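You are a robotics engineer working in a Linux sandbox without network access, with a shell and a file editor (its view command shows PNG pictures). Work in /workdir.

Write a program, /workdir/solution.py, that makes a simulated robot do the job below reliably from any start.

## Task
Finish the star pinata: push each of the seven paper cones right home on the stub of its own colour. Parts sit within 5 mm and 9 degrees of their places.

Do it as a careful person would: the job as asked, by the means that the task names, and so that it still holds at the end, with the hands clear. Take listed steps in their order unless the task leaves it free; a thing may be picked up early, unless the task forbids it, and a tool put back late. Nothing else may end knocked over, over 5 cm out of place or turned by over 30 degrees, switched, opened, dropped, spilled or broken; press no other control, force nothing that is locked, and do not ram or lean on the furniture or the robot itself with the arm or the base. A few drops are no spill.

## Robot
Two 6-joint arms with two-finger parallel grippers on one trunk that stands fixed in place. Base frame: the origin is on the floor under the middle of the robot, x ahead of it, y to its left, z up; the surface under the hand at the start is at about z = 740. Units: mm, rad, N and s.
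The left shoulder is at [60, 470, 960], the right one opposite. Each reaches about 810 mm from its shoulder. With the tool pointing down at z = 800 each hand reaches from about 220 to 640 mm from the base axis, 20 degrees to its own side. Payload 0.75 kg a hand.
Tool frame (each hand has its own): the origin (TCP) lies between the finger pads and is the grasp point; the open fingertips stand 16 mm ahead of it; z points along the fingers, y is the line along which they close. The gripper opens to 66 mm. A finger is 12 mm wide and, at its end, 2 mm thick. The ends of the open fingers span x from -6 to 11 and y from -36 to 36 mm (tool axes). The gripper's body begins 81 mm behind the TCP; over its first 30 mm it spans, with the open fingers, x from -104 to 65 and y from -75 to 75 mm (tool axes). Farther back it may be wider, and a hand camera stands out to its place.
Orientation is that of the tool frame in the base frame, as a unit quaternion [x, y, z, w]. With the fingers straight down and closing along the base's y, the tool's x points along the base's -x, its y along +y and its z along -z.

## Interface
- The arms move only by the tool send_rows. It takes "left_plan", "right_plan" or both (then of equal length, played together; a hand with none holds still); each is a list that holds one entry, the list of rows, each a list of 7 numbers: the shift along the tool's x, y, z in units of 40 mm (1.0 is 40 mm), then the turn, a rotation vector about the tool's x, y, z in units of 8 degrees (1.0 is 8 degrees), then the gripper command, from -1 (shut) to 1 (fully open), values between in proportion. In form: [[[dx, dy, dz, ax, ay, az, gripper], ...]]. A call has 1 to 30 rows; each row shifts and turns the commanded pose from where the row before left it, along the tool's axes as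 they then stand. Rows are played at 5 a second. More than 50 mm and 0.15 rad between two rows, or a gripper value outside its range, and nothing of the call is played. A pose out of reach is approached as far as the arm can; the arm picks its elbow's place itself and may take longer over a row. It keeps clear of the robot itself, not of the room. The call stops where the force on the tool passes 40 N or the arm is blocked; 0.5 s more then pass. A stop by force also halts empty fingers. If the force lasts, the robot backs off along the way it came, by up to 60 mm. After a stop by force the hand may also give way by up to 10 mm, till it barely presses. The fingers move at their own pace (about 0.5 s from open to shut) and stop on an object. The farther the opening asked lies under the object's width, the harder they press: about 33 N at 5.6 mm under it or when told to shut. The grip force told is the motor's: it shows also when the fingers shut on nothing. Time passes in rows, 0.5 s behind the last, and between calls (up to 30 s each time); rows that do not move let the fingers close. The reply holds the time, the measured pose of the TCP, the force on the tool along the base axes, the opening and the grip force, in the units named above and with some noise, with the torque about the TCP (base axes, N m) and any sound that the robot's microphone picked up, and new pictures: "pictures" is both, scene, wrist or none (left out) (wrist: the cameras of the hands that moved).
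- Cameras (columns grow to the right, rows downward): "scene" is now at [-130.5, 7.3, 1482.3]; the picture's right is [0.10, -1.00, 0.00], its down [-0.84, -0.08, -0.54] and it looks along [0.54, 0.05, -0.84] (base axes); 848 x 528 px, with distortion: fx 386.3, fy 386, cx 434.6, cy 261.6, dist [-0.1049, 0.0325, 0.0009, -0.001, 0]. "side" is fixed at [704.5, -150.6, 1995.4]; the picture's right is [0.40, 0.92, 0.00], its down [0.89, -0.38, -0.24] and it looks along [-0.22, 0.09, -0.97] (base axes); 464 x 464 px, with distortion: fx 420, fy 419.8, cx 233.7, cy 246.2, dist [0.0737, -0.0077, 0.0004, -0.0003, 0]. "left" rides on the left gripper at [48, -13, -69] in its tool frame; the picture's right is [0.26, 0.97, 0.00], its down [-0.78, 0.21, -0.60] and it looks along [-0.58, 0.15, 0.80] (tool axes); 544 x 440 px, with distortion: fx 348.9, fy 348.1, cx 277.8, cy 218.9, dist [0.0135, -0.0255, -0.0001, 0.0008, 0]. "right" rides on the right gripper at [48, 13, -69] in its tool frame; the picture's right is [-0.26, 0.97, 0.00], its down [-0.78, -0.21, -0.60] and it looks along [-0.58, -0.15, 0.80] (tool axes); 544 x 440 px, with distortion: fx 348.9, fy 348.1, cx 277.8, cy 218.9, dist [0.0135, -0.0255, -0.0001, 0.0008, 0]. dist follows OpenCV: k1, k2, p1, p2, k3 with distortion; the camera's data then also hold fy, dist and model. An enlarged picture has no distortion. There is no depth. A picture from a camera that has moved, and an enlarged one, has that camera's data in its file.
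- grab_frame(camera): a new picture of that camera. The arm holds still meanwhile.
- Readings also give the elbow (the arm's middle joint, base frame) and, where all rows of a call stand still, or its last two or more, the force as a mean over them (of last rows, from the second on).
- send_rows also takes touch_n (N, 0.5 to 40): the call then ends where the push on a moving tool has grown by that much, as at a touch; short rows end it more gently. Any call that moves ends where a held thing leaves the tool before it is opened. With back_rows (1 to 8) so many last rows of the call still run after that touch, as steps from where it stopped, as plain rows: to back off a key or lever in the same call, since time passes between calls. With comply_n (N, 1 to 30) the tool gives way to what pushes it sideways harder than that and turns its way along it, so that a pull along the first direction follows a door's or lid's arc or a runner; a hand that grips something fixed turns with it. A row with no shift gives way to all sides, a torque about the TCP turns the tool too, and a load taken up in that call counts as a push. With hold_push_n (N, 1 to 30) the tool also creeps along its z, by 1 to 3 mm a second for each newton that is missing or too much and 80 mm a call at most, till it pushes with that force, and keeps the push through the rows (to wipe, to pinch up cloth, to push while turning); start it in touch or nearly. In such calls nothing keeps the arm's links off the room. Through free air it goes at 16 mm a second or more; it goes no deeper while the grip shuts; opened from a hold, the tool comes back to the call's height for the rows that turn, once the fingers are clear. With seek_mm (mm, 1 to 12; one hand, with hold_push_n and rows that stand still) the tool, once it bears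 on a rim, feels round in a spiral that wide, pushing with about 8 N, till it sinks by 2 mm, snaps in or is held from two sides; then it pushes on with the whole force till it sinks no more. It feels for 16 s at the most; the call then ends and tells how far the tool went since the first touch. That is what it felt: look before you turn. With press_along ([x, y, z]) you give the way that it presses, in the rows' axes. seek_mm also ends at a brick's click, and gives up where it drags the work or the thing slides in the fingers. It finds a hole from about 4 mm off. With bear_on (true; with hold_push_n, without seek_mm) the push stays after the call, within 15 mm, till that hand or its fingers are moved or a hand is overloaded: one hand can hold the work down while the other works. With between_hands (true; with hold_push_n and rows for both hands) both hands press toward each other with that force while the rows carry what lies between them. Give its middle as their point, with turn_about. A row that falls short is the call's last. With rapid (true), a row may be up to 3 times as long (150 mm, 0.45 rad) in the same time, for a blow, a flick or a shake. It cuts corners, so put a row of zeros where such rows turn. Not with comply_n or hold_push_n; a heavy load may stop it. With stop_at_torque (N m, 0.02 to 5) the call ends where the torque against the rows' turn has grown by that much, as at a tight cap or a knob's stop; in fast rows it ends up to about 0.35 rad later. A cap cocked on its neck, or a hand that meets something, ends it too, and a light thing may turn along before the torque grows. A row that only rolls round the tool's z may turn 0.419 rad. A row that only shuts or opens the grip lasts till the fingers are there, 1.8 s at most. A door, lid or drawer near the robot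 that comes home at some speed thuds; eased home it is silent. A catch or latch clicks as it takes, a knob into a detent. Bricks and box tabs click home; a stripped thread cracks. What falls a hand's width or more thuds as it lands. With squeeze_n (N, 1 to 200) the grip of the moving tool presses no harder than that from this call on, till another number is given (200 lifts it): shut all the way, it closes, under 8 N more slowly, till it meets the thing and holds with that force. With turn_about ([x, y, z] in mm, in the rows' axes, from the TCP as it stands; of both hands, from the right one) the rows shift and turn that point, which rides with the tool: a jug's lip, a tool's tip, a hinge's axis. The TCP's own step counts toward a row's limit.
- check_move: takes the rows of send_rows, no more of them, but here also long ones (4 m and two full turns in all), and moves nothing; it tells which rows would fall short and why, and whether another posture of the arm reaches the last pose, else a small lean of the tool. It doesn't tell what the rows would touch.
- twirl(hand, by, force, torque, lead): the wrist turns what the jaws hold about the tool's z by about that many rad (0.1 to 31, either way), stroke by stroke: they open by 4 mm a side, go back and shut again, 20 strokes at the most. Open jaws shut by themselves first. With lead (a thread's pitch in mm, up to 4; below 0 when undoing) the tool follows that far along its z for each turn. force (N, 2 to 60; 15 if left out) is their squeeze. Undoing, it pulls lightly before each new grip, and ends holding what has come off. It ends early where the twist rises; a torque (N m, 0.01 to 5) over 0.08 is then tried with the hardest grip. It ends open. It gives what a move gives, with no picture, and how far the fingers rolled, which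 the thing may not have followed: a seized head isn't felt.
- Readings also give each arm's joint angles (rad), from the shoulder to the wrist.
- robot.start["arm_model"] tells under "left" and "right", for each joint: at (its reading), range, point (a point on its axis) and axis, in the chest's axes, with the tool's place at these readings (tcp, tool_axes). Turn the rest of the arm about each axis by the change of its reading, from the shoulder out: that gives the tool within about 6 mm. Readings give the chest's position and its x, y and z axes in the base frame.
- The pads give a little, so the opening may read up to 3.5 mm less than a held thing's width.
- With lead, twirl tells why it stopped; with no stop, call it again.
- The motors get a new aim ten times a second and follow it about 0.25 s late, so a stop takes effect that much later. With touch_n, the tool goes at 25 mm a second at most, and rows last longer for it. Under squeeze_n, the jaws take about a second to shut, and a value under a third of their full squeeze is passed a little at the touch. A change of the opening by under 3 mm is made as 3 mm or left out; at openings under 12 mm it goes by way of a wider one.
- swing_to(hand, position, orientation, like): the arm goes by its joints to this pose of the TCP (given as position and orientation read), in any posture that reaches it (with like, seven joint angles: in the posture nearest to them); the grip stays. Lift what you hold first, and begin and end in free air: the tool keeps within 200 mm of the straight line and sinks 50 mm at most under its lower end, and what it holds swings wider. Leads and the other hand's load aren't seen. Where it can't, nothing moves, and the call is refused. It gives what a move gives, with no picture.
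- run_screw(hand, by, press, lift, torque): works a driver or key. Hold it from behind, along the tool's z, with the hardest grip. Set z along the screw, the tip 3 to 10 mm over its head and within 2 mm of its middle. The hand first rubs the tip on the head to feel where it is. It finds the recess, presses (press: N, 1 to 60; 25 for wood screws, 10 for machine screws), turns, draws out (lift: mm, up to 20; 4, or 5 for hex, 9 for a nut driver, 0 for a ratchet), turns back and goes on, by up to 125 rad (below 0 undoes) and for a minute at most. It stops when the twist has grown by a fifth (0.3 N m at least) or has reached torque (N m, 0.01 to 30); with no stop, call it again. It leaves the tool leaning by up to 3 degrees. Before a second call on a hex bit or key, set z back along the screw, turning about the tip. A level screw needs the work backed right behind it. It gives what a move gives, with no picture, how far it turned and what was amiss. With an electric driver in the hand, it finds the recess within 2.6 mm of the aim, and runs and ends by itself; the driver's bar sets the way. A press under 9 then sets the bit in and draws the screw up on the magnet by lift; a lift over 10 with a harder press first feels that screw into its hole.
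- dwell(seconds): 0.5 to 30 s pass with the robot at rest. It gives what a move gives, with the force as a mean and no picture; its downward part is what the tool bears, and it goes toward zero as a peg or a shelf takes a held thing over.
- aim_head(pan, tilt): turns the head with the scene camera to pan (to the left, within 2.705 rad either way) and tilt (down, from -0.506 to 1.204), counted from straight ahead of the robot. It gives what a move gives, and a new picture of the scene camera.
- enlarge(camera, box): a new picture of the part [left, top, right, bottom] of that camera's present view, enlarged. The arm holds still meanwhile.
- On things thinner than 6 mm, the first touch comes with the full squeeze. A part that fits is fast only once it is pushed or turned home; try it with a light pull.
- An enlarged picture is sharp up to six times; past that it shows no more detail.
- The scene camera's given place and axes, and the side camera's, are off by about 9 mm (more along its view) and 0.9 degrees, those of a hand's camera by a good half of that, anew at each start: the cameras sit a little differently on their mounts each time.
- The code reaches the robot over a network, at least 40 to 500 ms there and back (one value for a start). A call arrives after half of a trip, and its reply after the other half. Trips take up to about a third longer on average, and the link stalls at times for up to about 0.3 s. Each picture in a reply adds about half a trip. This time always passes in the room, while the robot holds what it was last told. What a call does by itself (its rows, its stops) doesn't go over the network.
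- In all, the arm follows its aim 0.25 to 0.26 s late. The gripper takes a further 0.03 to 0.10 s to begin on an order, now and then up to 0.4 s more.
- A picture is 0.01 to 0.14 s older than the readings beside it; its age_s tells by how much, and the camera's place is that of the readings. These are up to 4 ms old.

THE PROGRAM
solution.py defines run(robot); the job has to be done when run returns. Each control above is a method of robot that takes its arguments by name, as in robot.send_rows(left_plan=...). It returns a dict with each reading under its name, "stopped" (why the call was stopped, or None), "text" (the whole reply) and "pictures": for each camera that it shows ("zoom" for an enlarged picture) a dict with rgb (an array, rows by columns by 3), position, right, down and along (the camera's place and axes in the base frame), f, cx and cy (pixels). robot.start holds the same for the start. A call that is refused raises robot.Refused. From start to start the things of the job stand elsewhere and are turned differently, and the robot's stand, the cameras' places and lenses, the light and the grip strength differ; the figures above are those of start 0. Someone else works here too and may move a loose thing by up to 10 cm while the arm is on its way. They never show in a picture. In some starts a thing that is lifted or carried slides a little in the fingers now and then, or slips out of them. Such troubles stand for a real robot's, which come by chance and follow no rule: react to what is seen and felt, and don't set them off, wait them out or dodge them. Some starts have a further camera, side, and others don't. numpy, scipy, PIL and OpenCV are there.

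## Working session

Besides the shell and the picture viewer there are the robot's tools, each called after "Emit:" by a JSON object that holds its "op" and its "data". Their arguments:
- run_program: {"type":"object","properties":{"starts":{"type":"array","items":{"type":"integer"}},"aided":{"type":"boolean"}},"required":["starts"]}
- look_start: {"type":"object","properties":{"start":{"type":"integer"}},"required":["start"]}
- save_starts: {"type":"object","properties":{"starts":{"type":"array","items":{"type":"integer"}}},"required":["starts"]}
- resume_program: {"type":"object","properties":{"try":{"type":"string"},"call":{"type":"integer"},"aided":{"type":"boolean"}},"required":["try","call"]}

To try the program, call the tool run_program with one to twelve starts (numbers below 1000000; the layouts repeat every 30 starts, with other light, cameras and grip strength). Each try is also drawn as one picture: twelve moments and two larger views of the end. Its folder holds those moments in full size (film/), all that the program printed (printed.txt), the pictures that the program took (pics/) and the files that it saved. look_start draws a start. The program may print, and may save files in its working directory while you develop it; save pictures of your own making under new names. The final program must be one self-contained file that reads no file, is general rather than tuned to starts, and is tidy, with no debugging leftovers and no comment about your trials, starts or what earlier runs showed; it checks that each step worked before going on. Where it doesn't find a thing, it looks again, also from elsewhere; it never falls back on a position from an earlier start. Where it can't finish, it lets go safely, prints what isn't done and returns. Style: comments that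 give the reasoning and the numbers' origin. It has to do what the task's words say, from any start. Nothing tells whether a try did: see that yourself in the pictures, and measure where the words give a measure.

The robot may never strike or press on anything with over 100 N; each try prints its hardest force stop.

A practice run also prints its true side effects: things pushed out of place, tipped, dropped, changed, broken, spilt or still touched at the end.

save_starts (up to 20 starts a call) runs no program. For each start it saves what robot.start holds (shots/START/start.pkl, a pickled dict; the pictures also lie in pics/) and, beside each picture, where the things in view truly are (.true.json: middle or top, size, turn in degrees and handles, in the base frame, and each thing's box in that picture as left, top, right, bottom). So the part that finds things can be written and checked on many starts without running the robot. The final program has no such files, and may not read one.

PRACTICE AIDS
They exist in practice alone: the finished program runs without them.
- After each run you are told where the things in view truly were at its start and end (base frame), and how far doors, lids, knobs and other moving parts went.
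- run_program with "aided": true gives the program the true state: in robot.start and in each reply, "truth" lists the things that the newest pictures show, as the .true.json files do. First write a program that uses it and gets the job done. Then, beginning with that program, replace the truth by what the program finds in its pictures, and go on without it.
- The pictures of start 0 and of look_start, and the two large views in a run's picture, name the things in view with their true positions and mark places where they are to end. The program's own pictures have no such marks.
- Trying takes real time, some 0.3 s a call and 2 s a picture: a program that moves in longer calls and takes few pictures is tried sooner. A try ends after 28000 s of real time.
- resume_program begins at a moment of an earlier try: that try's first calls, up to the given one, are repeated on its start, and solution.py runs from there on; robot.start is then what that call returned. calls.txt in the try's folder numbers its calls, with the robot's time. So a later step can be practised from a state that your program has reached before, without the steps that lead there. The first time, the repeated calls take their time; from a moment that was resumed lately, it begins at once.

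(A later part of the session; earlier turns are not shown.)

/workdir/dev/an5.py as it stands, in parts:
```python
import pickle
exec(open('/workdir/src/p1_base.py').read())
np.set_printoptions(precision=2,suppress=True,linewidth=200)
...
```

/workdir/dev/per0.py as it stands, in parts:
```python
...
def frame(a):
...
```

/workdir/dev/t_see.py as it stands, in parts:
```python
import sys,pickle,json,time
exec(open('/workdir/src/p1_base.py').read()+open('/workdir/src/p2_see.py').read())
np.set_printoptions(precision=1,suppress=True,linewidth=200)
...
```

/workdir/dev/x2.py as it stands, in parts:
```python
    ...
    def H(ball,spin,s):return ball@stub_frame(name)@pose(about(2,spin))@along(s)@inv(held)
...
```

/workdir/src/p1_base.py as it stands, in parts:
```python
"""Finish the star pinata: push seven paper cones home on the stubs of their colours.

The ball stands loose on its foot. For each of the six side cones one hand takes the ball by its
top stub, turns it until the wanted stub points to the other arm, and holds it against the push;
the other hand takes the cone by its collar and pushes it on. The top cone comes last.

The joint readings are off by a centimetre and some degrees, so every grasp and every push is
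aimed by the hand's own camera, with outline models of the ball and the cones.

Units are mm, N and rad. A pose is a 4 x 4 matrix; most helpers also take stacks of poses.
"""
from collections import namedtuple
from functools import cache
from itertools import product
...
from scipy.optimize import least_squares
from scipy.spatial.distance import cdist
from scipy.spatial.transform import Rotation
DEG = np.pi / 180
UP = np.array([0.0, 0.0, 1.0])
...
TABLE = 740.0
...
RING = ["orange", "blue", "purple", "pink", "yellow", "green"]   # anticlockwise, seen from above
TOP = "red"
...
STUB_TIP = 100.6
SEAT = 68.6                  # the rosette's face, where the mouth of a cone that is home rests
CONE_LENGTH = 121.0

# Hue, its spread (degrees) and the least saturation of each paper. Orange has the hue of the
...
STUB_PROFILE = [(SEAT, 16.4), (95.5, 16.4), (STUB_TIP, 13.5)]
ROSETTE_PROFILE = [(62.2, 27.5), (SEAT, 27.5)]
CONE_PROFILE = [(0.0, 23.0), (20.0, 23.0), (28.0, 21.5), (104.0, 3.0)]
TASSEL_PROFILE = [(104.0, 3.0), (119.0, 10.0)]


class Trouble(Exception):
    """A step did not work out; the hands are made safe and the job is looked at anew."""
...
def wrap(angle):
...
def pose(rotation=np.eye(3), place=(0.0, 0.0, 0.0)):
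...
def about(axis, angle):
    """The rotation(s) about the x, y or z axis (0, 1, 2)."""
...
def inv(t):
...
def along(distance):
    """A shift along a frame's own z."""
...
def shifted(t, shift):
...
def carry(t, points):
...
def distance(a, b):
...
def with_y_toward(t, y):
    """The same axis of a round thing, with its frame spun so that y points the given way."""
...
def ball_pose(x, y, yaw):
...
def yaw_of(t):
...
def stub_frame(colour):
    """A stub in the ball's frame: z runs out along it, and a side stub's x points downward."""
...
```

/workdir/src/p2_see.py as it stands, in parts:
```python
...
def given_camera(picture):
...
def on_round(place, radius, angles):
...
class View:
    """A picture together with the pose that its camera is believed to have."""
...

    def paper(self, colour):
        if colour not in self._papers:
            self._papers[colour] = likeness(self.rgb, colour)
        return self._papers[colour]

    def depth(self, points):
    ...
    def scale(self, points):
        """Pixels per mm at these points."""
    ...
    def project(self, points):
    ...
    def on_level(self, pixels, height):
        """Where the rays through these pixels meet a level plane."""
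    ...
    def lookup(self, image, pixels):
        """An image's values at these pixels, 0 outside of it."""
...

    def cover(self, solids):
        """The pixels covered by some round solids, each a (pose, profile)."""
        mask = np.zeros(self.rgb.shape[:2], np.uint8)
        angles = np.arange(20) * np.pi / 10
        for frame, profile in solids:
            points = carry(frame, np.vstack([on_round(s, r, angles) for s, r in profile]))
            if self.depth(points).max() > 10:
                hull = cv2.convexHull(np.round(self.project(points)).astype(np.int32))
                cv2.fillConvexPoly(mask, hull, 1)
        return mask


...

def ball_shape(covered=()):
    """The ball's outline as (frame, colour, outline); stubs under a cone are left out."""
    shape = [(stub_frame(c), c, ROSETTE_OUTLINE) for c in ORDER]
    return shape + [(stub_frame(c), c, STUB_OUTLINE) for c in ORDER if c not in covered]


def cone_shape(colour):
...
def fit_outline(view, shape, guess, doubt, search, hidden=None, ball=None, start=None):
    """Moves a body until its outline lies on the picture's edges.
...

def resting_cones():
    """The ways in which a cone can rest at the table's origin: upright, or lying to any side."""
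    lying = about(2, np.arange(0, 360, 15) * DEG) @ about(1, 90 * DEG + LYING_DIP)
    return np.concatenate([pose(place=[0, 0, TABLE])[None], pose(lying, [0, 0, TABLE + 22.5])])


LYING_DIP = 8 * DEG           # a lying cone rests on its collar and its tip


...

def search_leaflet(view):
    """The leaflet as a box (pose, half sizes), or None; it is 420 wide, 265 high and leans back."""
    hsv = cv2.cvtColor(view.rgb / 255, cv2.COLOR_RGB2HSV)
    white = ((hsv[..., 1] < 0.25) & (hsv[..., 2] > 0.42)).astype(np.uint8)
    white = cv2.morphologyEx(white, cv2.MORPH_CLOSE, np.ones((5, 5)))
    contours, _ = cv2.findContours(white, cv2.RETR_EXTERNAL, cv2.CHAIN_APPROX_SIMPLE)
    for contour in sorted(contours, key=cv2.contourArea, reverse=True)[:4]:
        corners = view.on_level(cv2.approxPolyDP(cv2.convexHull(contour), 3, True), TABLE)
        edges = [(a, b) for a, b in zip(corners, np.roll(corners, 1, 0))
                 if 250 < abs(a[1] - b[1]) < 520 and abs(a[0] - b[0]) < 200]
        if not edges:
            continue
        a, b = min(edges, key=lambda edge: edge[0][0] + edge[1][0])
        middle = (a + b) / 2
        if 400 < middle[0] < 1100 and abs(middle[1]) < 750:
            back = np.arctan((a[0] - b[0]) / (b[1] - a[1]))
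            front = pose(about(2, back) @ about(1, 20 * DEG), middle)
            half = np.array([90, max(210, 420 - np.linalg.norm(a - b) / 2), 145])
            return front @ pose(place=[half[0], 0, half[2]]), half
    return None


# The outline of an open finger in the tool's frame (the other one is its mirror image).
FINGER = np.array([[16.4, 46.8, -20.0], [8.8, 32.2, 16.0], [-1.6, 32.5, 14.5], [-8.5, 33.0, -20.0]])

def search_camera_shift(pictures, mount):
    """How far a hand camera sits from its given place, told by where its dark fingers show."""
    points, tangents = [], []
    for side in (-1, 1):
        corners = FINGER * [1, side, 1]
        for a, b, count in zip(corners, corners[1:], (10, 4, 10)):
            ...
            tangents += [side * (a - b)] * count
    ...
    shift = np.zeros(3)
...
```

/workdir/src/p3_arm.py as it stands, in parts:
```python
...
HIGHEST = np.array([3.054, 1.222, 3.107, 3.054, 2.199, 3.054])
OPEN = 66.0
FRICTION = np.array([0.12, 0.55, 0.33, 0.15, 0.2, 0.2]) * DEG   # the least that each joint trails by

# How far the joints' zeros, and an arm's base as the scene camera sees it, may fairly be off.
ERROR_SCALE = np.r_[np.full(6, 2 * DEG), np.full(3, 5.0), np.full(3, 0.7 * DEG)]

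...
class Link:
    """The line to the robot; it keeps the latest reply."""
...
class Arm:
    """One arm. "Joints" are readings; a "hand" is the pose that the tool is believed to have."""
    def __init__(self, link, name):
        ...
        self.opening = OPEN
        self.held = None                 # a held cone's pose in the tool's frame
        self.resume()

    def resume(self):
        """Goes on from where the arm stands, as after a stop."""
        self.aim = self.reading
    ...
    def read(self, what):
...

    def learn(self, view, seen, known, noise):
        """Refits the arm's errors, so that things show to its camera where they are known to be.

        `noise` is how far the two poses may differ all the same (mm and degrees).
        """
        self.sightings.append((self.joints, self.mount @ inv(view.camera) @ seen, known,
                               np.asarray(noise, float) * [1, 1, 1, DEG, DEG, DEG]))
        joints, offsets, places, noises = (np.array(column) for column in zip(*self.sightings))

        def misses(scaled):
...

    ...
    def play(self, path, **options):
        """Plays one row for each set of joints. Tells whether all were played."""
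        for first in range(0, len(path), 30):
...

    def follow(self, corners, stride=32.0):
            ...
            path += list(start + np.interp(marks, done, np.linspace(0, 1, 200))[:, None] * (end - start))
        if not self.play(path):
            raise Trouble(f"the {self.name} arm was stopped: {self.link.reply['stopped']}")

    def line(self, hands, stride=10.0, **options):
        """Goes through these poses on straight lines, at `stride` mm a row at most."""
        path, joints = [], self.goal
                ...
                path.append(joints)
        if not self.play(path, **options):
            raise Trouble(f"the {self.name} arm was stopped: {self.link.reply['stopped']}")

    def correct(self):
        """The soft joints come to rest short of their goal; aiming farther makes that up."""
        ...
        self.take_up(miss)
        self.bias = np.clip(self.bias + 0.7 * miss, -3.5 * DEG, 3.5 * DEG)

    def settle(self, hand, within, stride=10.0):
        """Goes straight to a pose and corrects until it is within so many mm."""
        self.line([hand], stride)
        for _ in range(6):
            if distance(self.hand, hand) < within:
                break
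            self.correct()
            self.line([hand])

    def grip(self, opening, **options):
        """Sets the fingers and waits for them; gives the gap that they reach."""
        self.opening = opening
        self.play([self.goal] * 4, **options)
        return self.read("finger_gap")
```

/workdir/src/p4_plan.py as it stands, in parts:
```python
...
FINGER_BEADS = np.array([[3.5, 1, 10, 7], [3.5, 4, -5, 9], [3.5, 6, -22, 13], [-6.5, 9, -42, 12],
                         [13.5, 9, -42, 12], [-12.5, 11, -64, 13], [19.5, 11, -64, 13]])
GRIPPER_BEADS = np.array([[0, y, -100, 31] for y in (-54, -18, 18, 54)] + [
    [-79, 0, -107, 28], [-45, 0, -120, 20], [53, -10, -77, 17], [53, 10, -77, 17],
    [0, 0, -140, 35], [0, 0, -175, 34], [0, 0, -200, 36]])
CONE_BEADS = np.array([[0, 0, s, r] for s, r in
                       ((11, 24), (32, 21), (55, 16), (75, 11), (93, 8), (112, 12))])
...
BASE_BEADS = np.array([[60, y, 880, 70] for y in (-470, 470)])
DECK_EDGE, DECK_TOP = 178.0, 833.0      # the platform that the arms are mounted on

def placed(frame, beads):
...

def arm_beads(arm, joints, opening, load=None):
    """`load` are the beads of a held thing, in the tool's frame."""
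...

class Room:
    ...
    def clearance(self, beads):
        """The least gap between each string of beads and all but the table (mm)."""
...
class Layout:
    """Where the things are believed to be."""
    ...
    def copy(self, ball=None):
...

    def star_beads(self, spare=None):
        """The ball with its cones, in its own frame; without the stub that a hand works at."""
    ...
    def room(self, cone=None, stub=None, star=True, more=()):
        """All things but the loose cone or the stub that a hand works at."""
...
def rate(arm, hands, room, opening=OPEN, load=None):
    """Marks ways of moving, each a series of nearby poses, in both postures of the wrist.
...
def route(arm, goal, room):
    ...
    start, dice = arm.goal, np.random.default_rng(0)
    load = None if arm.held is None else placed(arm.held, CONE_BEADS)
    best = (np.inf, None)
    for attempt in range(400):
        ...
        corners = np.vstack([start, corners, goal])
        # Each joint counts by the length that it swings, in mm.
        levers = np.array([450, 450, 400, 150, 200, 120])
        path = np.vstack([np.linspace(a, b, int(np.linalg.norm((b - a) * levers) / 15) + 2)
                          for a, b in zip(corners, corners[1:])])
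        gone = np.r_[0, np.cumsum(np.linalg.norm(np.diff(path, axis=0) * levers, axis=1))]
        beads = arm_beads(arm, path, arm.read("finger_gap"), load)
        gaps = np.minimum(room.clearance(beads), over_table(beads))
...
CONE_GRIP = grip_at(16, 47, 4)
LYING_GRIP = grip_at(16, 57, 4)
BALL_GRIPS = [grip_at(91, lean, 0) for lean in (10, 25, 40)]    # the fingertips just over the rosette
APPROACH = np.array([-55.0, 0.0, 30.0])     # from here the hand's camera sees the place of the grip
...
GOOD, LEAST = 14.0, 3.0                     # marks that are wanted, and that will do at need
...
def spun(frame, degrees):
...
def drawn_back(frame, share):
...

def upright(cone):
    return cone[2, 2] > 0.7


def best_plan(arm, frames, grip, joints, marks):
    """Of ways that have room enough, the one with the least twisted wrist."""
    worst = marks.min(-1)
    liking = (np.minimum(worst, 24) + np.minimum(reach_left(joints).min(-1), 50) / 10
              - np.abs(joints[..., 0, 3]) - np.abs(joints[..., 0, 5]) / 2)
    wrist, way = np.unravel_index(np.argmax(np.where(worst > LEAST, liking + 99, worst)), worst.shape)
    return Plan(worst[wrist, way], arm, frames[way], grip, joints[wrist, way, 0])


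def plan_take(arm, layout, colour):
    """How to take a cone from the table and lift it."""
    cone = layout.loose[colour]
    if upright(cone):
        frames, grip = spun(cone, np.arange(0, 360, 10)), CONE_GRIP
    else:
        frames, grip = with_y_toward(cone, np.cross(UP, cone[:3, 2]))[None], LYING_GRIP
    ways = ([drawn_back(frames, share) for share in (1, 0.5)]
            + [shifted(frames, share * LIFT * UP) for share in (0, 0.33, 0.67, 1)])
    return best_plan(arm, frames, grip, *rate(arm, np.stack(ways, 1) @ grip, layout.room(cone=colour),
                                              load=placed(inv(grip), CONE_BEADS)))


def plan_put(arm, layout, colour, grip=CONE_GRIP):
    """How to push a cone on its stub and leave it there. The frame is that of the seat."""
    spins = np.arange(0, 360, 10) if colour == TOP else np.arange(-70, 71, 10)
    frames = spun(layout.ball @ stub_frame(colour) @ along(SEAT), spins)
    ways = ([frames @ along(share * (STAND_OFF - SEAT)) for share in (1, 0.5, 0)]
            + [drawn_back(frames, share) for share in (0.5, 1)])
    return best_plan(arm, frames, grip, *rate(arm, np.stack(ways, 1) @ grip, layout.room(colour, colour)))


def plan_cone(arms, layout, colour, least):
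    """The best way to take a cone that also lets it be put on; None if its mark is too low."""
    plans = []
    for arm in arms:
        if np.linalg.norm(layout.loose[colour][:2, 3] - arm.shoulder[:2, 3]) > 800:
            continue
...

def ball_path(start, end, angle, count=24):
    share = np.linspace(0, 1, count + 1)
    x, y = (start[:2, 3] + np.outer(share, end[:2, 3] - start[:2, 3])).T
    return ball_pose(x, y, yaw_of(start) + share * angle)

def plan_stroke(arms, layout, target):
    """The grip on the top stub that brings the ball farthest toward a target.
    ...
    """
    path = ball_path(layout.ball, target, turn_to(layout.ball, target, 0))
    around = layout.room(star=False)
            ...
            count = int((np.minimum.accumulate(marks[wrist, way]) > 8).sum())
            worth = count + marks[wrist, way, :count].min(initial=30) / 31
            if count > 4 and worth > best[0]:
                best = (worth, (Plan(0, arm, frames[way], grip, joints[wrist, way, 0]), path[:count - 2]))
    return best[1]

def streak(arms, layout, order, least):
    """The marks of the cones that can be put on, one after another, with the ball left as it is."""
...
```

```bash
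cd /workdir && python3 - <<'E'
import re
p='src/p1_base.py';s=open(p).read()
s=s[s.index('from collections'):]
s='''"""Finish the star pinata: push seven paper cones home on the stubs of their colours.

The job goes in steps, and before each one the head camera surveys the table with the arms out
of its way. A step is one of these: a hand takes a cone by its collar and slides it on its stub;
it pushes a cone again that is not home; or, where no stub that is still bare can be reached, it
takes the ball by its top stub and moves and turns it. So the top cone comes last.

The joint readings are off by a centimetre and some degrees, so every grasp and every push is
aimed by the hand's own camera, with outline models of the ball and the cones.

Units are mm, N and rad. A pose is a 4 x 4 matrix; most helpers also take stacks of poses.
"""
'''+s
s=s.replace("from functools import cache","from copy import copy\nfrom functools import cache")
s=s.replace("from scipy.spatial.distance","from scipy.spatial import ConvexHull\nfrom scipy.spatial.distance")
s=s.replace("CONE_LENGTH = 121.0\n","LYING_DIP = 8 * DEG          # a lying cone rests on its collar and its tip\n")
s=s.replace("TASSEL_PROFILE = [(104.0, 3.0), (119.0, 10.0)]\n","""TASSEL_PROFILE = [(104.0, 3.0), (119.0, 10.0)]
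BALL_PROFILE = [(-64.0, 17.0), (-47.0, 47.0), (-17.0, 64.0), (17.0, 64.0), (47.0, 47.0), (64.0, 17.0)]
""")
open(p,'w').write(s)

p='src/p2_see.py';s=open(p).read()
s=s.replace('''    def paper(self, colour):''','''    def within(self, frame):
        """The same view, with all places counted in another frame."""
        view = copy(self)
        view.camera = inv(frame) @ self.camera
        view.eye = view.camera[:3, 3]
        return view

    def paper(self, colour):''')
a=s.index('    def cover(self, solids):');b=s.index('def ball_shape')
s=s[:a]+'''    def cover(self, solids, margin=0.0):
        """The pixels covered by some convex solids, each grown by a margin (mm)."""
        mask = np.zeros(self.rgb.shape[:2], np.uint8)
        for points in solids:
            if self.depth(points).max() > 10:
                hull = cv2.convexHull(np.round(self.project(points)).astype(np.int32))
                cv2.fillConvexPoly(mask, hull, 1)
                if margin:
                    cv2.polylines(mask, [hull], True, 1, int(2 * margin * self.scale(points).min()) + 1)
        return mask


def round_solid(frame, profile):
    return carry(frame, np.vstack([on_round(s, r, np.arange(20) * np.pi / 10) for s, r in profile]))


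def cone_solids(*cones):
    return [round_solid(cone, profile) for cone in cones for profile in (CONE_PROFILE, TASSEL_PROFILE)]


def ball_solids(ball):
    return [round_solid(ball, BALL_PROFILE)] + [
        round_solid(ball @ stub_frame(colour), profile)
        for colour in ORDER for profile in (STUB_PROFILE, ROSETTE_PROFILE)]


'''+s[b:]
a=s.index('def resting_cones');b=s.index('def search_leaflet')
s=s[:a]+'''def upright(cone):
    return cone[2, 2] > 0.7


def resting_cone(place, heading=None):
    """A cone on the table with its mouth at this place: upright, or lying with this heading."""
    if heading is None:
        return pose(place=[*place[:2], TABLE])
    return pose(about(2, heading) @ about(1, 90 * DEG + LYING_DIP), [*place[:2], TABLE + 22.5])


def search_cone(view, colour, hidden):
    """Resting cones that explain patches of their colour, as (overlap, pose), the best first."""
    free = 1 - hidden
    # The closing bridges the gold band.
    bridge = int(5 * view.scale(view.on_level([view.size / 2], TABLE)[0])) * 2 + 3
    mask = cv2.morphologyEx(free * (view.paper(colour) > 0.5), cv2.MORPH_CLOSE, np.ones((bridge, bridge)))
    _, labels, stats, middles = cv2.connectedComponentsWithStats(mask)
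    areas, places = stats[:, cv2.CC_STAT_AREA], view.on_level(middles, TABLE + 30)
    # A cone's silhouette covers 1600 to 3200 square mm; a part of it may be hidden.
    size = areas / view.scale(places) ** 2
    likely = (size > 250) & (size < 7000) & (np.abs(places[:, :2] - [550, 0]) < [400, 800]).all(1)
    found = []
    for label in [k for k in np.argsort(np.abs(np.log(size / 2500))) if k and likely[k]][:4]:
        patch = (labels == label).astype(np.uint8)
        options = []
        for heading in [None, *np.arange(0, 360, 15) * DEG]:
            cone = resting_cone([0, 0], heading)
            middle = (cone @ along(36))[:3, 3]           # of the silhouette, roughly
            aim = view.on_level([middles[label]], middle[2])[0]
            for _ in range(3):
                cone = shifted(cone, aim - middle)
                model = view.cover(cone_solids(cone)) & free
                x, y, width, height = cv2.boundingRect(model)
                rows, columns = np.nonzero(model[y:y + height, x:x + width])
                if not len(rows):
                    break
                middle = view.on_level([[x + columns.mean(), y + rows.mean()]], middle[2])[0]
            both = cv2.countNonZero(patch & model)
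            options.append((both / (areas[label] + len(rows) - both), cone))
        found += [options[0], max(options[1:], key=lambda option: option[0])]
    return sorted((option for option in found if option[0] > 0.3), key=lambda option: -option[0])


def find_cone(view, colour, hidden):
    """The cone of this colour on the table, or None.

    An upright cone has much the same silhouette as one that lies pointing away; the outline with
    the gold band tells them apart.
    """
    fits = [fit_outline(view, cone_shape(colour), guess, [15, 15, 6, 1.5, 1.5, 12], 10, hidden)
            for _, guess in search_cone(view, colour, hidden)[:4]]
    cone, share = max(fits, key=lambda fit: fit[1] + 0.05 * upright(fit[0]), default=(None, 0))
    if share < 0.35:
        return None
    rest = resting_cone(cone[:3, 3], None if upright(cone) else np.arctan2(cone[1, 2], cone[0, 2]))
    # The line of sight is surer than the distance along it.
    return shifted(rest, view.on_level([view.project(cone[:3, 3])], rest[2, 3])[0] - rest[:3, 3])


def find_seated(view, ball, colour, hidden):
    """Whether a cone shows on its stub, and its pose in the stub's frame if that can be told."""
    view = view.within(ball @ stub_frame(colour))
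    beyond = np.outer(np.arange(STUB_TIP + 12, SEAT + 98, 4), UP)
    # A cone hangs down a little on a side stub, and by more if it is only part way on.
    shows = max(view.lookup(view.paper(colour), view.project(beyond + [droop, 0, 0])).mean()
                for droop in (0, 6, 14))
    if shows < 0.3:
        return False, None
    cone, share = max((fit_outline(view, cone_shape(colour), along(SEAT + gap), [2, 2, 8, 4, 4, 1], 7,
                                   hidden, pose()) for gap in (0, 12, 24)), key=lambda fit: fit[1])
    return True, with_y_toward(cone, [0, 1, 0]) if share > 0.4 else None


'''+s[b:]
s=s.replace('''def search_camera_shift(''','''def finger_solids(hand, gap):
    roots = FINGER[[0, 3]] + 0.8 * (FINGER[[0, 3]] - FINGER[[1, 2]])
    finger = np.vstack([FINGER, roots]) + [0, (gap - OPEN) / 2, 0]
    return [carry(hand, finger * [1, side, 1]) for side in (-1, 1)]


def search_camera_shift(''')
s=s.replace('''# The outline of an open finger''','''OPEN = 66.0
# The outline of an open finger''')
open(p,'w').write(s)

p='src/p3_arm.py';s=open(p).read()
s=s.replace("OPEN = 66.0\n","")
s=s.replace("np.full(3, 5.0)","np.full(3, 8.0)")
s=s.replace('''        self.held = None                 # a held cone's pose in the tool's frame
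''','''        self.held = None                 # a held cone's pose in the tool's frame
        self.way_out = None              # where to go first, in a straight line, from among things
''')
s=s.replace('''    def learn(self, view, seen, known, noise):
        """Refits the arm's errors, so that things show to its camera where they are known to be.

        `noise` is how far the two poses may differ all the same (mm and degrees).
        """
        self.sightings.append((self.joints, self.mount @ inv(view.camera) @ seen, known,
                               np.asarray(noise, float) * [1, 1, 1, DEG, DEG, DEG]))
        joints, offsets, places, noises = (np.array(column) for column in zip(*self.sightings))
''','''    def learn(self, seen, known, noise):
        """Notes where a thing shows and where it is known to be; gives the first as it now seems.

        `noise` is how far the two poses may differ all the same (mm and degrees).
        """
        offset = inv(self.hand) @ seen
        self.sightings.append((self.joints, offset, known, np.multiply(noise, [1, 1, 1, DEG, DEG, DEG])))
        self.refit()
        return self.hand @ offset

    def forget(self, first, place):
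        """Drops the sightings, from the given one on, of a thing that has left this place."""
        kept = [sighting for k, sighting in enumerate(self.sightings)
                if k < first or distance(sighting[2], place) > 1]
        if len(kept) < len(self.sightings):
            self.sightings = kept
            self.refit()

    def refit(self):
        """Fits the arm's errors so that things show to its camera where they are known to be."""
        if not self.sightings:
            self.errors = np.zeros(12)
            return
        joints, offsets, places, noises = (np.array(column) for column in zip(*self.sightings))
''')
s=s.replace("-3.5 * DEG, 3.5 * DEG","-5 * DEG, 5 * DEG")
s=s.replace('''        if not self.play(path):
            raise Trouble(f"the {self.name} arm was stopped: {self.link.reply['stopped']}")
''','''        self.play(path)
        if np.abs(self.joints - self.goal).max() > 0.3:
            self.resume()
            raise Trouble(f"the {self.name} arm has not come to the posture that was planned")
''')
s=s.replace('''        if not self.play(path, **options):
            raise Trouble(f"the {self.name} arm was stopped: {self.link.reply['stopped']}")
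''','''        self.play(path)
''').replace("def line(self, hands, stride=10.0, **options):","def line(self, hands, stride=10.0):")
s=s.replace('''"""Plays one row for each set of joints. Tells whether all were played."""''','''"""Plays one row for each set of joints."""''')
s=s.replace('''                self.resume()
                return False
        return True
''','''                self.resume()
                raise Trouble(f"the {self.name} arm was stopped: {reply['stopped']}")
''')
s=s.replace('''    def settle(self, hand, within, stride=10.0):
        """Goes straight to a pose and corrects until it is within so many mm."""
        self.line([hand], stride)
        for _ in range(6):
            if distance(self.hand, hand) < within:
                break
            self.correct()
            self.line([hand])
''','''    def settle(self, hand, within, stride=10.0):
        """Goes straight to a pose and corrects until it is within so many mm."""
        self.line([hand], stride)
        place, spent = self.hand, 0.0
        for _ in range(6):
            miss = distance(self.hand, hand)
            if miss < within:
                break
            # Friction holds a joint for a few mm of its aim. What holds for 25 is in the way.
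            if distance(self.hand, place) > 0.3 * miss:
                place, spent = self.hand, 0.0
            if spent > 25:
                self.resume()
                raise Trouble(f"something is in the {self.name} arm's way")
            spent += 0.7 * miss
            self.correct()
            self.line([hand])
''')
open(p,'w').write(s)

p='src/p4_plan.py';s=open(p).read()
s=s.replace('''def upright(cone):
    return cone[2, 2] > 0.7


''','')
s=s.replace('''    def star_beads(self, spare=None):''','''    def pending(self):
        """The cones that are still to be put on or to be pushed home."""
        return [colour for colour in ORDER if colour in self.loose
                or colour in self.seated and self.seated[colour][2, 3] > SEAT + HOME]

    def point_solids(self, spare=None):
        return cone_solids(*(self.cone(colour) for colour in self.seated if colour != spare))

    def star_beads(self, spare=None):''')
s=s.replace("DECK_EDGE, DECK_TOP","HOME = 3.0                              # the gap at a cone's mouth that is let pass; 5 are allowed\nDECK_EDGE, DECK_TOP",1)
a=s.index('def plan_cone(');b=s.index('def ball_path')
s=s[:a]+'''def plan_cone(arms, layout, colour):
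    """The best way to take a cone that also lets it be put on, or None."""
    plans = []
    for arm in arms:
        if colour in layout.seated:
            plans.append(plan_put(arm, layout, colour))
        elif distance(layout.loose[colour], arm.shoulder) < 840:
            put = plan_put(arm, layout, colour, CONE_GRIP if upright(layout.loose[colour]) else LYING_GRIP)
            if put.mark >= LEAST:
                take = plan_take(arm, layout, colour)
                plans.append(take._replace(mark=min(take.mark, put.mark)))
    return max((plan for plan in plans if plan.mark >= LEAST), key=lambda plan: plan.mark, default=None)


def next_cone(arms, layout):
    """The first cone in the leaflet's order that has room enough, else the one that has most."""
    pending = layout.pending()
    best = (None, None)
    for colour in pending:
        if colour == TOP and len(pending) > 1:
            continue
        plan = plan_cone(arms, layout, colour)
        if plan and plan.mark >= GOOD:
            return colour, plan
        if plan and (best[1] is None or plan.mark > best[1].mark):
            best = (colour, plan)
    return best


def plan_look(arm, point, room, near):
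    """Joints, close to the given ones, from which the hand's camera sees a point from a safe way off."""
    # The fingers hide the lower half of the picture, and a held cone all but its top quarter.
    angle, spans = (20, (240, 290, 340)) if arm.held is None else (11, (290, 340))
    sight = about(1, -angle * DEG) @ UP
    hands = np.array([
        pose(about(2, heading * DEG) @ about(1, (180 - lean) * DEG), point)
        @ pose(place=-arm.mount[:3, 3] - span * sight)
        for heading, lean, span in product(range(0, 360, 15), (0, 15, 30, 45), spans)])
    joints, marks = rate(arm, hands[:, None], room, load=held_beads(arm))
    joints, marks = joints.reshape(-1, 6), marks.ravel()
    # In passing, a wrist that is nearly straight does no harm, so only clearance has to be ample.
    gaps = room.clearance(arm_beads(arm, joints, OPEN, held_beads(arm)))
    liking = np.minimum(gaps, 55) + np.minimum(marks, 15) - np.linalg.norm((joints - near) * LEVERS, axis=1) / 12
    if marks.max() < LEAST:
        raise Trouble(f"the {arm.name} arm cannot look at {point.round()}")
    return joints[np.argmax(np.where(marks >= LEAST, liking, -np.inf))]


def turn_to(start, end):
    return wrap(yaw_of(end) - yaw_of(start))


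'''+s[b:]
s=s.replace('''def ball_path(start, end, angle, count=24):
    share = np.linspace(0, 1, count + 1)''','''def ball_path(start, end):
    share = np.linspace(0, 1, 25)''').replace("share * angle)","share * turn_to(start, end))")
s=s.replace("ball_path(layout.ball, target, turn_to(layout.ball, target, 0))","ball_path(layout.ball, target)")
s=s.replace('''    load = None if arm.held is None else placed(arm.held, CONE_BEADS)
    best''','''    best''').replace('''arm.read("finger_gap"), load)''','''arm.read("finger_gap"), held_beads(arm))''')
s=s.replace('''        # Each joint counts by the length that it swings, in mm.
        levers = np.array([450, 450, 400, 150, 200, 120])
''','').replace('levers','LEVERS')
s=s.replace('''def arm_beads(''','''def held_beads(arm):
    return None if arm.held is None else placed(arm.held, CONE_BEADS)


def arm_beads(''')
s=s.replace("HOME = 3.0","LEVERS = np.array([450, 450, 400, 150, 200, 120])       # the length that each joint swings\nHOME = 3.0")
a=s.index('def streak(')
s=s[:a]+'''def worth(arms, layout):
    """What the cones are worth that can be put on, one after another, with the ball left as it is."""
    layout, total = layout.copy(), 0.0
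    while True:
        colour, plan = next_cone(arms, layout)
        if plan is None:
            return total
        total += 10 + 2 * min(plan.mark, GOOD + 3) + min(plan.mark, 24) / 2
        layout.loose.pop(colour, None)
        layout.seated[colour] = along(SEAT)


def plan_ball(arms, layout, spots, count):
    """A pose for the ball, on one of `count` spots, that is worth the move; or None.

    Cones sit loosely on their stubs, so the ball is best handled early and seldom.
    """
    here = layout.ball[:2, 3]
    feet = np.array([layout.cone(colour)[:2, 3] for colour in layout.pending()])
    around = layout.room(star=False)
    # Both arms reach best 370 mm ahead of the middle; the star's points reach out 190 mm.
    crowding = np.maximum(190 - cdist(spots, feet), 0).sum(1) * bool(layout.loose)
    places = [here]
    for spot in spots[np.argsort(np.linalg.norm(spots - [370, 0], axis=1) + crowding)]:
        if len(places) <= count and cdist([spot], places).min() > 45:
            gaps = around.clearance(placed(ball_path(layout.ball, ball_pose(*spot, 0)), layout.star_beads()))
            if gaps.min() > min(GOOD + 4, gaps[0] - 1):
                places.append(spot)
    staying = worth(arms, layout)
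    options = []
    for place, yaw in product(places, np.arange(0, 360, 15) * DEG):
        target = ball_pose(*place, yaw)
        effort = abs(turn_to(layout.ball, target)) + 3 * (place is not here) + (5 + 2 * len(layout.seated)) * bool(staying)
        options.append((worth(arms, layout.copy(target)) - effort - staying, target))
    for gain, target in sorted(options, key=lambda option: -option[0])[:12]:
        if gain > 0 and plan_stroke(arms, layout, target):
            return target
    return None


'''
s=s.replace("            worth = count + marks","            liking = count + marks").replace("if count > 4 and worth > best[0]:\n                best = (worth,","if count > 4 and liking > best[0]:\n                best = (liking,")
open(p,'w').write(s)
E
cat > dev/t_plan.py <<'E'
import sys,pickle,json,time,glob
exec(''.join(open(f).read() for f in sorted(glob.glob('/workdir/src/p[1-4]*.py'))))
np.set_printoptions(precision=0,suppress=True,linewidth=200)
names='pink yellow green orange blue purple red'.split()
class R: pass
def load(s):
    r=R();r.start=pickle.load(open(f'/workdir/shots/{s}/start.pkl','rb'));link=Link(r);arms=[Arm(link,'left'),Arm(link,'right')]
    T=json.load(open(f'/workdir/shots/{s}/pics/000_side.true.json'))['things']
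    C=[t for t in T if t['name']=='paper cone'];tb=T[0]
    p=r.start['pictures']['scene']
    return arms,Layout(ball_pose(*tb['centre'][:2],(tb['yaw']+180)*DEG),{n:pose(place=t['centre'][:2]+[TABLE]) for n,t in zip(names,C)},leaflet=search_leaflet(View(p,given_camera(p))))
def spots_of(lay):
    P=np.array([c[:2,3] for c in lay.loose.values()]+[lay.ball[:2,3]-[40,0]]);H=ConvexHull(np.vstack([P,P+[150,0]])).equations
    g=np.mgrid[290:620:20.,-260:261:20.].reshape(2,-1).T
    return g[((g-[30,0])@H[:,:2].T+H[:,2]).max(1)<0]
def simulate(arms,lay,spots,event=None):
    o=f'ball {lay.ball[:2,3]}';fresh=True
    for it in range(25):
        if event:o+=event(it,lay)
        if not lay.pending():break
        c,p=next_cone(arms,lay)
        if p is None or (fresh and (p.mark<GOOD or not lay.seated)):
            tg=plan_ball(arms,lay,spots,5)
            if tg is None and p is None:tg=plan_ball(arms,lay,spots,20);o+='*'
            if tg is not None:
                o+=f' | {tg[:2,3]} {yaw_of(tg)/DEG:.0f} (';fresh=False
                for k in range(5):
                    st=plan_stroke(arms,lay,tg)
                    if st is None:o+='X';break
                    o+=st[0].arm.name[0];lay.ball=st[1][-1]
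                    if len(st[1])==25:break
                o+=')';continue
        if p is None:
            o+=' STUCK '+str({c:[round(plan_take(a,lay,c).mark) for a in arms] for c in lay.pending()});break
        o+=f" {c[:2]}{p.arm.name[0].upper()}{p.mark:.0f}{'f' if p.joints[4]<0 else ''}";del lay.loose[c];lay.seated[c]=along(SEAT);fresh=True
    return o
if __name__=='__main__':
  for s in map(int,sys.argv[1:]):
    arms,lay=load(s);t0=time.time()
    print(s,simulate(arms,lay,spots_of(lay)),f'{time.time()-t0:.0f}s',flush=True)
E
export OMP_NUM_THREADS=1 OPENBLAS_NUM_THREADS=1; (python3 dev/t_plan.py $(seq 0 14) > /tmp/a.txt 2>&1 &  python3 dev/t_plan.py $(seq 15 29) > /tmp/b.txt 2>&1; wait); cat /tmp/a.txt /tmp/b.txt
```

```text
0 ball [594.  38.] | [410. -60.] -30 (lr) yeL22f grR23f orR25f piR25f puL24f | [410. -60.] 15 (l) blL19f reL28f 8s
1 ball [ 519. -100.] | [370.   0.] -30 (rl) yeL25f grR23 orR25f piR25f puL23f blL19f reL27f 5s
2 ball [504.  33.] | [390.   0.] -30 (l) yeL25f grR23f orR25f piR25f puL20 blL19f reL28f 5s
3 ball [407.  12.] | [407.  12.] -30 (l) yeL25f grR21f orR19f piR25f puL23f blL19f reL28f 7s
4 ball [448. -98.] | [448. -98.] -60 (r) yeL27f grR25f piR25f orR25f puL25f | [448. -98.] 0 (r) blL19f reL19 6s
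5 ball [ 522. -178.] | [ 390. -100.] -45 (r) yeL25f grR23f orR25f piR25f puL20f | [ 390. -100.] 30 (r) blL9f reL24 8s
6 ball [497. -11.] | [490. -60.] -45 (r) yeL25f piR25f grR23f orR24 puL25f | [490. -60.] 0 (r) blL19f reL28f 6s
7 ball [389.  -3.] | [389.  -3.] -30 (l) yeL29f grR23f orR25f piR25f puL23f blL19f reL26f 6s
8 ball [490.  16.] | [390. -60.] -30 (l) yeL25f grR23f orR19f piR25f puL23f blL17f reL26f 6s
9 ball [ 419. -162.] | [410. -40.] -45 (r) yeL25f grR25f orR25f piR25f puL25f | [ 410. -120.] -15 (r) blL17f reL26f 8s
10 ball [ 542. -119.] | [410. -80.] -30 (rl) yeL25f grR23f orR25f piR25f puL25f | [410. -80.] 30 (r) blL19f reL21 8s
11 ball [532. -91.] | [ 470. -100.] -60 (r) yeL28f grR25f orR25f piR25f puL24f | [ 470. -100.] -15 (r) blL6 reL16f 6s
12 ball [ 532. -101.] | [350. -60.] -30 (r) yeL25f grR22f orR25f piR25f puL23f blL19f reL28f 6s
13 ball [500. -42.] | [390.  20.] -30 (r) yeL25f grR23f orR25f piR25f puL23f blL19f reL13 8s
14 ball [ 477. -239.] | [ 390. -100.] -45 (r) yeL25f grR25f orR25f piR25f puL25f | [ 410. -160.] 15 (r) blL19f | [410. 100.] 30 (r) reR19 9s
15 ball [472. -76.] | [430. -40.] -30 (r) yeL16f grR23f orR22f piR25f puL23f | [430. -40.] 45 (l) blL19f reL27 6s
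16 ball [ 442. -130.] | [410. -80.] -30 (r) yeL25f grR23f orR25f piR25f puL22f | [410. -80.] 15 (l) blL19f reL17f 6s
17 ball [ 661. -105.] grR25f piR25f yeR13* STUCK {'orange': [-27, 19], 'purple': [-2, -27], 'blue': [14, 32], 'red': [28, -28]} 13s
18 ball [475. -48.] | [430.   0.] -30 (r) yeL18f grR23f orR17 piR25f puL23f blL17f reL8 7s
19 ball [ 537. -116.] | [ 490. -100.] -45 (r) yeL29f grR23f orR25 piR25f puL25f | [550.  40.] -165 (rl) blR19f reL26 8s
20 ball [ 538. -164.] | [410. -20.] -30 (r) yeL25f grR23f orR25f piR25f blL25f | [470. -80.] -30 (r) puL9 reL26f 7s
21 ball [328. -30.] | [328. -30.] -15 (r) yeL18f orR22 piR25f grR19f puL25f blL19f reL27f 8s
22 ball [526. -68.] | [450. -20.] -30 (r) yeL25f grR23f piR25f orR12f | [450. -20.] -15 (l) blL24f puL9 reL27f 10s
23 ball [541. -51.] | [430.   0.] -30 (rl) yeL29f grR23f orR17 piR25f puL14 | [530.  20.] 0 (l) blL19f reL30f 6s
24 ball [417. -20.] | [417. -20.] -30 (rl) yeL25f grR23f orR22f piR24f blL25f puL7 reL24f 7s
25 ball [ 452. -149.] | [450.   0.] -30 (r) yeL25f grR23f piR25f puL23f | [450.   0.] 150 (ll) orR21f blL19f reL22 6s
26 ball [548. -43.] | [370. -80.] -60 (r) yeL25f grR25f orR20f piR25f puL25f | [490. -60.] 105 (rr) blR19f reL28f 9s
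27 ball [ 408. -135.] | [410. -80.] -30 (r) yeL25f grR16f orR24f piR25f puL25f | [410. -80.] 0 (l) blL19f reL27f 9s
28 ball [402. -72.] | [370.   0.] -30 (l) yeL25f grR23f orR25 piR25f puL23f blL17f | [370. -60.] -45 (l) reL11 8s
29 ball [424. -21.] | [410. -80.] -30 (l) yeL25f grR23f orR25 piR25f puL17 | [410. -80.] 15 (l) blL19f reL14 9s
```

```bash
cd /workdir && sed -i 's/for lean in (10, 25, 40)\]  /for lean in (10, 25, 40, 55)]/' src/p4_plan.py && cat > dev/t_plan2.py <<'E'
import sys
sys.argv,args=sys.argv[:1],sys.argv[1:]
__name__='x'
exec(open('/workdir/dev/t_plan.py').read())
if args[0]=='grips':
    arms,lay=load(0);a=arms[0]
    for g in BALL_GRIPS:
        lay=Layout(ball_pose(400,0,0),{}, {c:along(SEAT) for c in RING});room=lay.room(stub=TOP)
        fr=spun(lay.ball,np.arange(0,60,5));finger=FINGER_BEADS+[0,33,0,0];B=np.vstack([finger,finger*[1,-1,1,1],GRIPPER_BEADS])
        print([room.clearance(placed(drawn_back(fr,s)@g,B)).min().round() for s in(0,.5,1)])
    sys.exit()
for s in map(int,args[1:]):
    arms,lay=load(s%30);spots=spots_of(lay);rng=np.random.default_rng(s);when=rng.integers(0,8);t0=time.time()
    def event(it,lay):
        if it!=when or not lay.loose:return ''
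        c=rng.choice(list(lay.loose));others=lay.room(cone=c)
        for _ in range(100):
            if args[0]=='move':
                a=rng.uniform(0,6.3);new=shifted(lay.loose[c],rng.uniform(40,100)*np.array([np.cos(a),np.sin(a),0]))
            else:
                k=rng.uniform();new=resting_cone(lay.loose[c][:2,3]*k+lay.ball[:2,3]*(1-k)+rng.normal(size=2)*50,rng.uniform(0,6.3))
            if others.clearance(placed(new,CONE_BEADS))>(15 if args[0]=='move' else 0) and new[0,3]>270:lay.loose[c]=new;break
        return f' [{c} {new[:2,3]} {np.arctan2(new[1,2],new[0,2])/DEG:.0f}]'
    print(s,simulate(arms,lay,spots,event),f'{time.time()-t0:.0f}s',flush=True)
E
export OMP_NUM_THREADS=1 OPENBLAS_NUM_THREADS=1; python3 dev/t_plan2.py grips; python3 dev/t_plan.py 17; (python3 dev/t_plan2.py move $(seq 0 29) > /tmp/a.txt 2>&1 &  python3 dev/t_plan2.py drop $(seq 0 29) > /tmp/b.txt 2>&1; wait); grep -E "STUCK|\*|X|Error" /tmp/a.txt; echo; cat /tmp/b.txt
```

```text
[np.float64(34.0), np.float64(42.0), np.float64(51.0)]
[np.float64(34.0), np.float64(44.0), np.float64(52.0)]
[np.float64(35.0), np.float64(45.0), np.float64(54.0)]
[np.float64(19.0), np.float64(29.0), np.float64(32.0)]
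17 ball [ 661. -105.] | [590. -40.] -135 (rr) yeL29f grR22f orR25f blR25f | [590. -40.] 120 (rr) piR25f* STUCK {'purple': [-2, -27], 'red': [-1, -28]} 8s
5 ball [ 522. -178.] | [ 390. -100.] -45 (r) yeL25f grR23f orR25f piR25f [red [525. -11.] 0] puL21 | [ 410. -160.] 15 (r) blL19f* | [ 550. -260.] 15 (r) reR19 13s
13 ball [500. -42.] | [390.  20.] -30 (r) yeL25f grR23f orR25f piR25f puL23f blL19f [red [704.  69.] 0]* STUCK {'red': [-27, -27]} 8s
17 ball [ 661. -105.] | [590. -40.] -135 (rr) yeL29f grR22f orR25f blR25f [red [546. 193.] 0] | [590. -40.] 120 (rr) piR25f* STUCK {'purple': [-13, -27], 'red': [24, -27]} 8s
18 ball [475. -48.] | [430.   0.] -30 (r) yeL18f grR23f orR17 piR25f puL23f blL17f [red [668.  95.] 0]* STUCK {'red': [-2, -27]} 8s
28 ball [402. -72.] | [370.   0.] -30 (l) yeL25f grR23f orR25 piR25f [red [645. -29.] 0] puL23f blL17f* STUCK {'red': [-27, -8]} 10s

0 ball [594.  38.] | [410. -60.] -30 (lr) yeL22f grR23f orR25f piR25f puL24f [red [434. 154.] -164] | [ 410. -120.] 15 (r) blL19f reL25 8s
1 ball [ 519. -100.] | [370.   0.] -30 (rl) yeL25f grR23 [blue [380. 167.] 113] orR25f piR25f puL23f | [370.   0.] 0 (l) blL19 reL27f 8s
2 ball [504.  33.] | [390.   0.] -30 (l) yeL25f grR23f orR25f piR25f puL20 [blue [373. 237.] 99] blL15 reL28f 6s
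3 ball [407.  12.] | [407.  12.] -30 (l) yeL25f grR21f orR19f piR25f puL23f [blue [364. 171.] 1] | [370. -80.] -30 (l) blL11 reL27f 8s
4 ball [448. -98.] | [448. -98.] -60 (r) yeL27f grR25f piR25f orR25f [red [608.  38.] -141] puL25f | [448. -98.] 0 (r) blL19f* STUCK {'red': [-27, -12]} 8s
5 ball [ 522. -178.] | [ 390. -100.] -45 (r) yeL25f grR23f orR25f piR25f [red [466.  46.] 19] | [ 430. -140.] -15 (r) blL24f puL6* STUCK {'red': [-28, -27]} 13s
6 ball [497. -11.] | [490. -60.] -45 (r) yeL25f piR25f [blue [316.  25.] -117] grR23f orR24 puL25f* STUCK {'blue': [-28, -99], 'red': [30, -27]} 7s
7 ball [389.  -3.] | [389.  -3.] -30 (l) yeL29f grR23f orR25f piR25f puL23f blL19f [red [449. 166.] 108] | [389.  -3.] -15 (l) reL25 7s
8 ball [490.  16.] | [390. -60.] -30 (l) yeL25f grR23f orR19f piR25f [blue [319.  55.] 39] puL23f | [450. -80.] 45 (r) blL17 reL28f 6s
9 ball [ 419. -162.] | [410. -40.] -45 (r) yeL25f grR25f [red [481.  62.] 10] orR25f piR25f puL25f | [410. -40.] -15 (l) blL19* STUCK {'red': [-27, -26]} 11s
10 ball [ 542. -119.] | [410. -80.] -30 (rl) yeL25f grR23f orR25f piR25f puL25f [red [467.  52.] 82] | [ 390. -140.] -15 (l) blL19f reL25 7s
11 ball [532. -91.] | [ 470. -100.] -60 (r) [pink [ 596. -326.] 53] yeL28f grR25f orR25f puL23f | [ 510. -140.] 30 (r) blL19* STUCK {'pink': [-25, -27], 'red': [29, -21]} 7s
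12 ball [ 532. -101.] | [350. -60.] -30 (r) yeL25f grR22f orR25f [blue [288. 264.] 126] piR25f puL23f* STUCK {'blue': [-99, -26], 'red': [27, -27]} 8s
13 ball [500. -42.] | [390.  20.] -30 (r) yeL25f grR23f orR25f piR25f puL23f blL19f [red [659. 124.] 28]* STUCK {'red': [-26, -31]} 9s
14 ball [ 477. -239.] | [ 390. -100.] -45 (r) [purple [ 343. -165.] -129] yeL25f grR25f orR25f piR25f | [510. 140.] 60 (l) blL24f* STUCK {'purple': [-26, -99], 'red': [-26, 19]} 10s
15 ball [472. -76.] | [430. -40.] -30 (r) yeL16f grR23f orR22f piR25f puL23f | [430. -40.] 45 (l) [red [394.  45.] -154] blL19f | [ 510. -140.] 60 (r) reR15 8s
16 ball [ 442. -130.] | [410. -80.] -30 (r) yeL25f grR23f orR25f [purple [545. 129.] -136] piR25f blL15f* STUCK {'purple': [-19, -28], 'red': [23, -5]} 6s
17 ball [ 661. -105.] | [590. -40.] -135 (rr) yeL29f grR22f orR25f blR25f [red [ 586. -151.] 30] | [450. -60.] -45 (r) piR25f puL5* STUCK {'red': [-26, -37]} 10s
18 ball [475. -48.] | [430.   0.] -30 (r) yeL18f grR23f orR17 piR25f puL23f blL17f [red [642.  53.] -10]* STUCK {'red': [-29, -26]} 10s
19 ball [ 537. -116.] | [ 490. -100.] -45 (r) yeL29f grR23f orR25 [blue [372. -74.] 112] piR25f puL25f | [530.  20.] 105 (rl) blL5 reL31f 7s
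20 ball [ 538. -164.] | [410. -20.] -30 (r) yeL25f grR23f orR25f piR25f blL25f | [470. -80.] -30 (l) [purple [645.  62.] 148]* STUCK {'purple': [-5, -27], 'red': [27, -12]} 9s
21 ball [328. -30.] | [328. -30.] -15 (r) yeL18f [purple [560. 166.] -14] orR22 piR25f grR19f blL25f* STUCK {'purple': [-35, -26], 'red': [30, -27]} 10s
22 ball [526. -68.] | [450. -20.] -30 (r) yeL25f grR23f piR25f orR12f | [450. -20.] -15 (l) [purple [671. 239.] 19] blL24f* STUCK {'purple': [-26, -25], 'red': [26, -27]} 10s
23 ball [541. -51.] [blue [419. -68.] -124] | [541. -51.] -45 (rr) yeL25f grR25f piR19f puL14 | [541. -51.] -60 (r) orR24f* STUCK {'blue': [-27, -99], 'red': [30, -26]} 6s
24 ball [417. -20.] | [417. -20.] -30 (rl) yeL25f grR23f [orange [ 429. -125.] -156] piR24f blL25f | [370.  60.] -105 (l) orR19 puL7 reL14 8s
25 ball [ 452. -149.] | [450.   0.] -30 (r) yeL25f grR23f piR25f [orange [ 423. -114.] 1] puL23f | [450.   0.] -15 (l) blL25f* STUCK {'orange': [-26, -28], 'red': [7, -27]} 7s
26 ball [548. -43.] | [370. -80.] -60 (r) yeL25f grR25f orR20f piR25f puL25f [blue [409.  39.] -66] | [ 390. -240.] -15 (r) blR7 | [410. -40.] -15 (r) reL25f 8s
27 ball [ 408. -135.] [blue [376. 161.] 106] | [450. -40.] -30 (r) yeL25 grR23f orR17f piR25f puL21f | [ 410. -100.] 60 (r) blL16 reL27f 7s
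28 ball [402. -72.] | [370.   0.] -30 (l) yeL25f grR23f orR25 piR25f [red [544.  -2.] 18] puL23f blL17f* STUCK {'red': [-27, -30]} 10s
29 ball [424. -21.] | [410. -80.] -30 (l) yeL25f grR23f orR25 piR25f puL17 | [410. -80.] 15 (l) [blue [411.  47.] 47] blL12 reL14 8s
```

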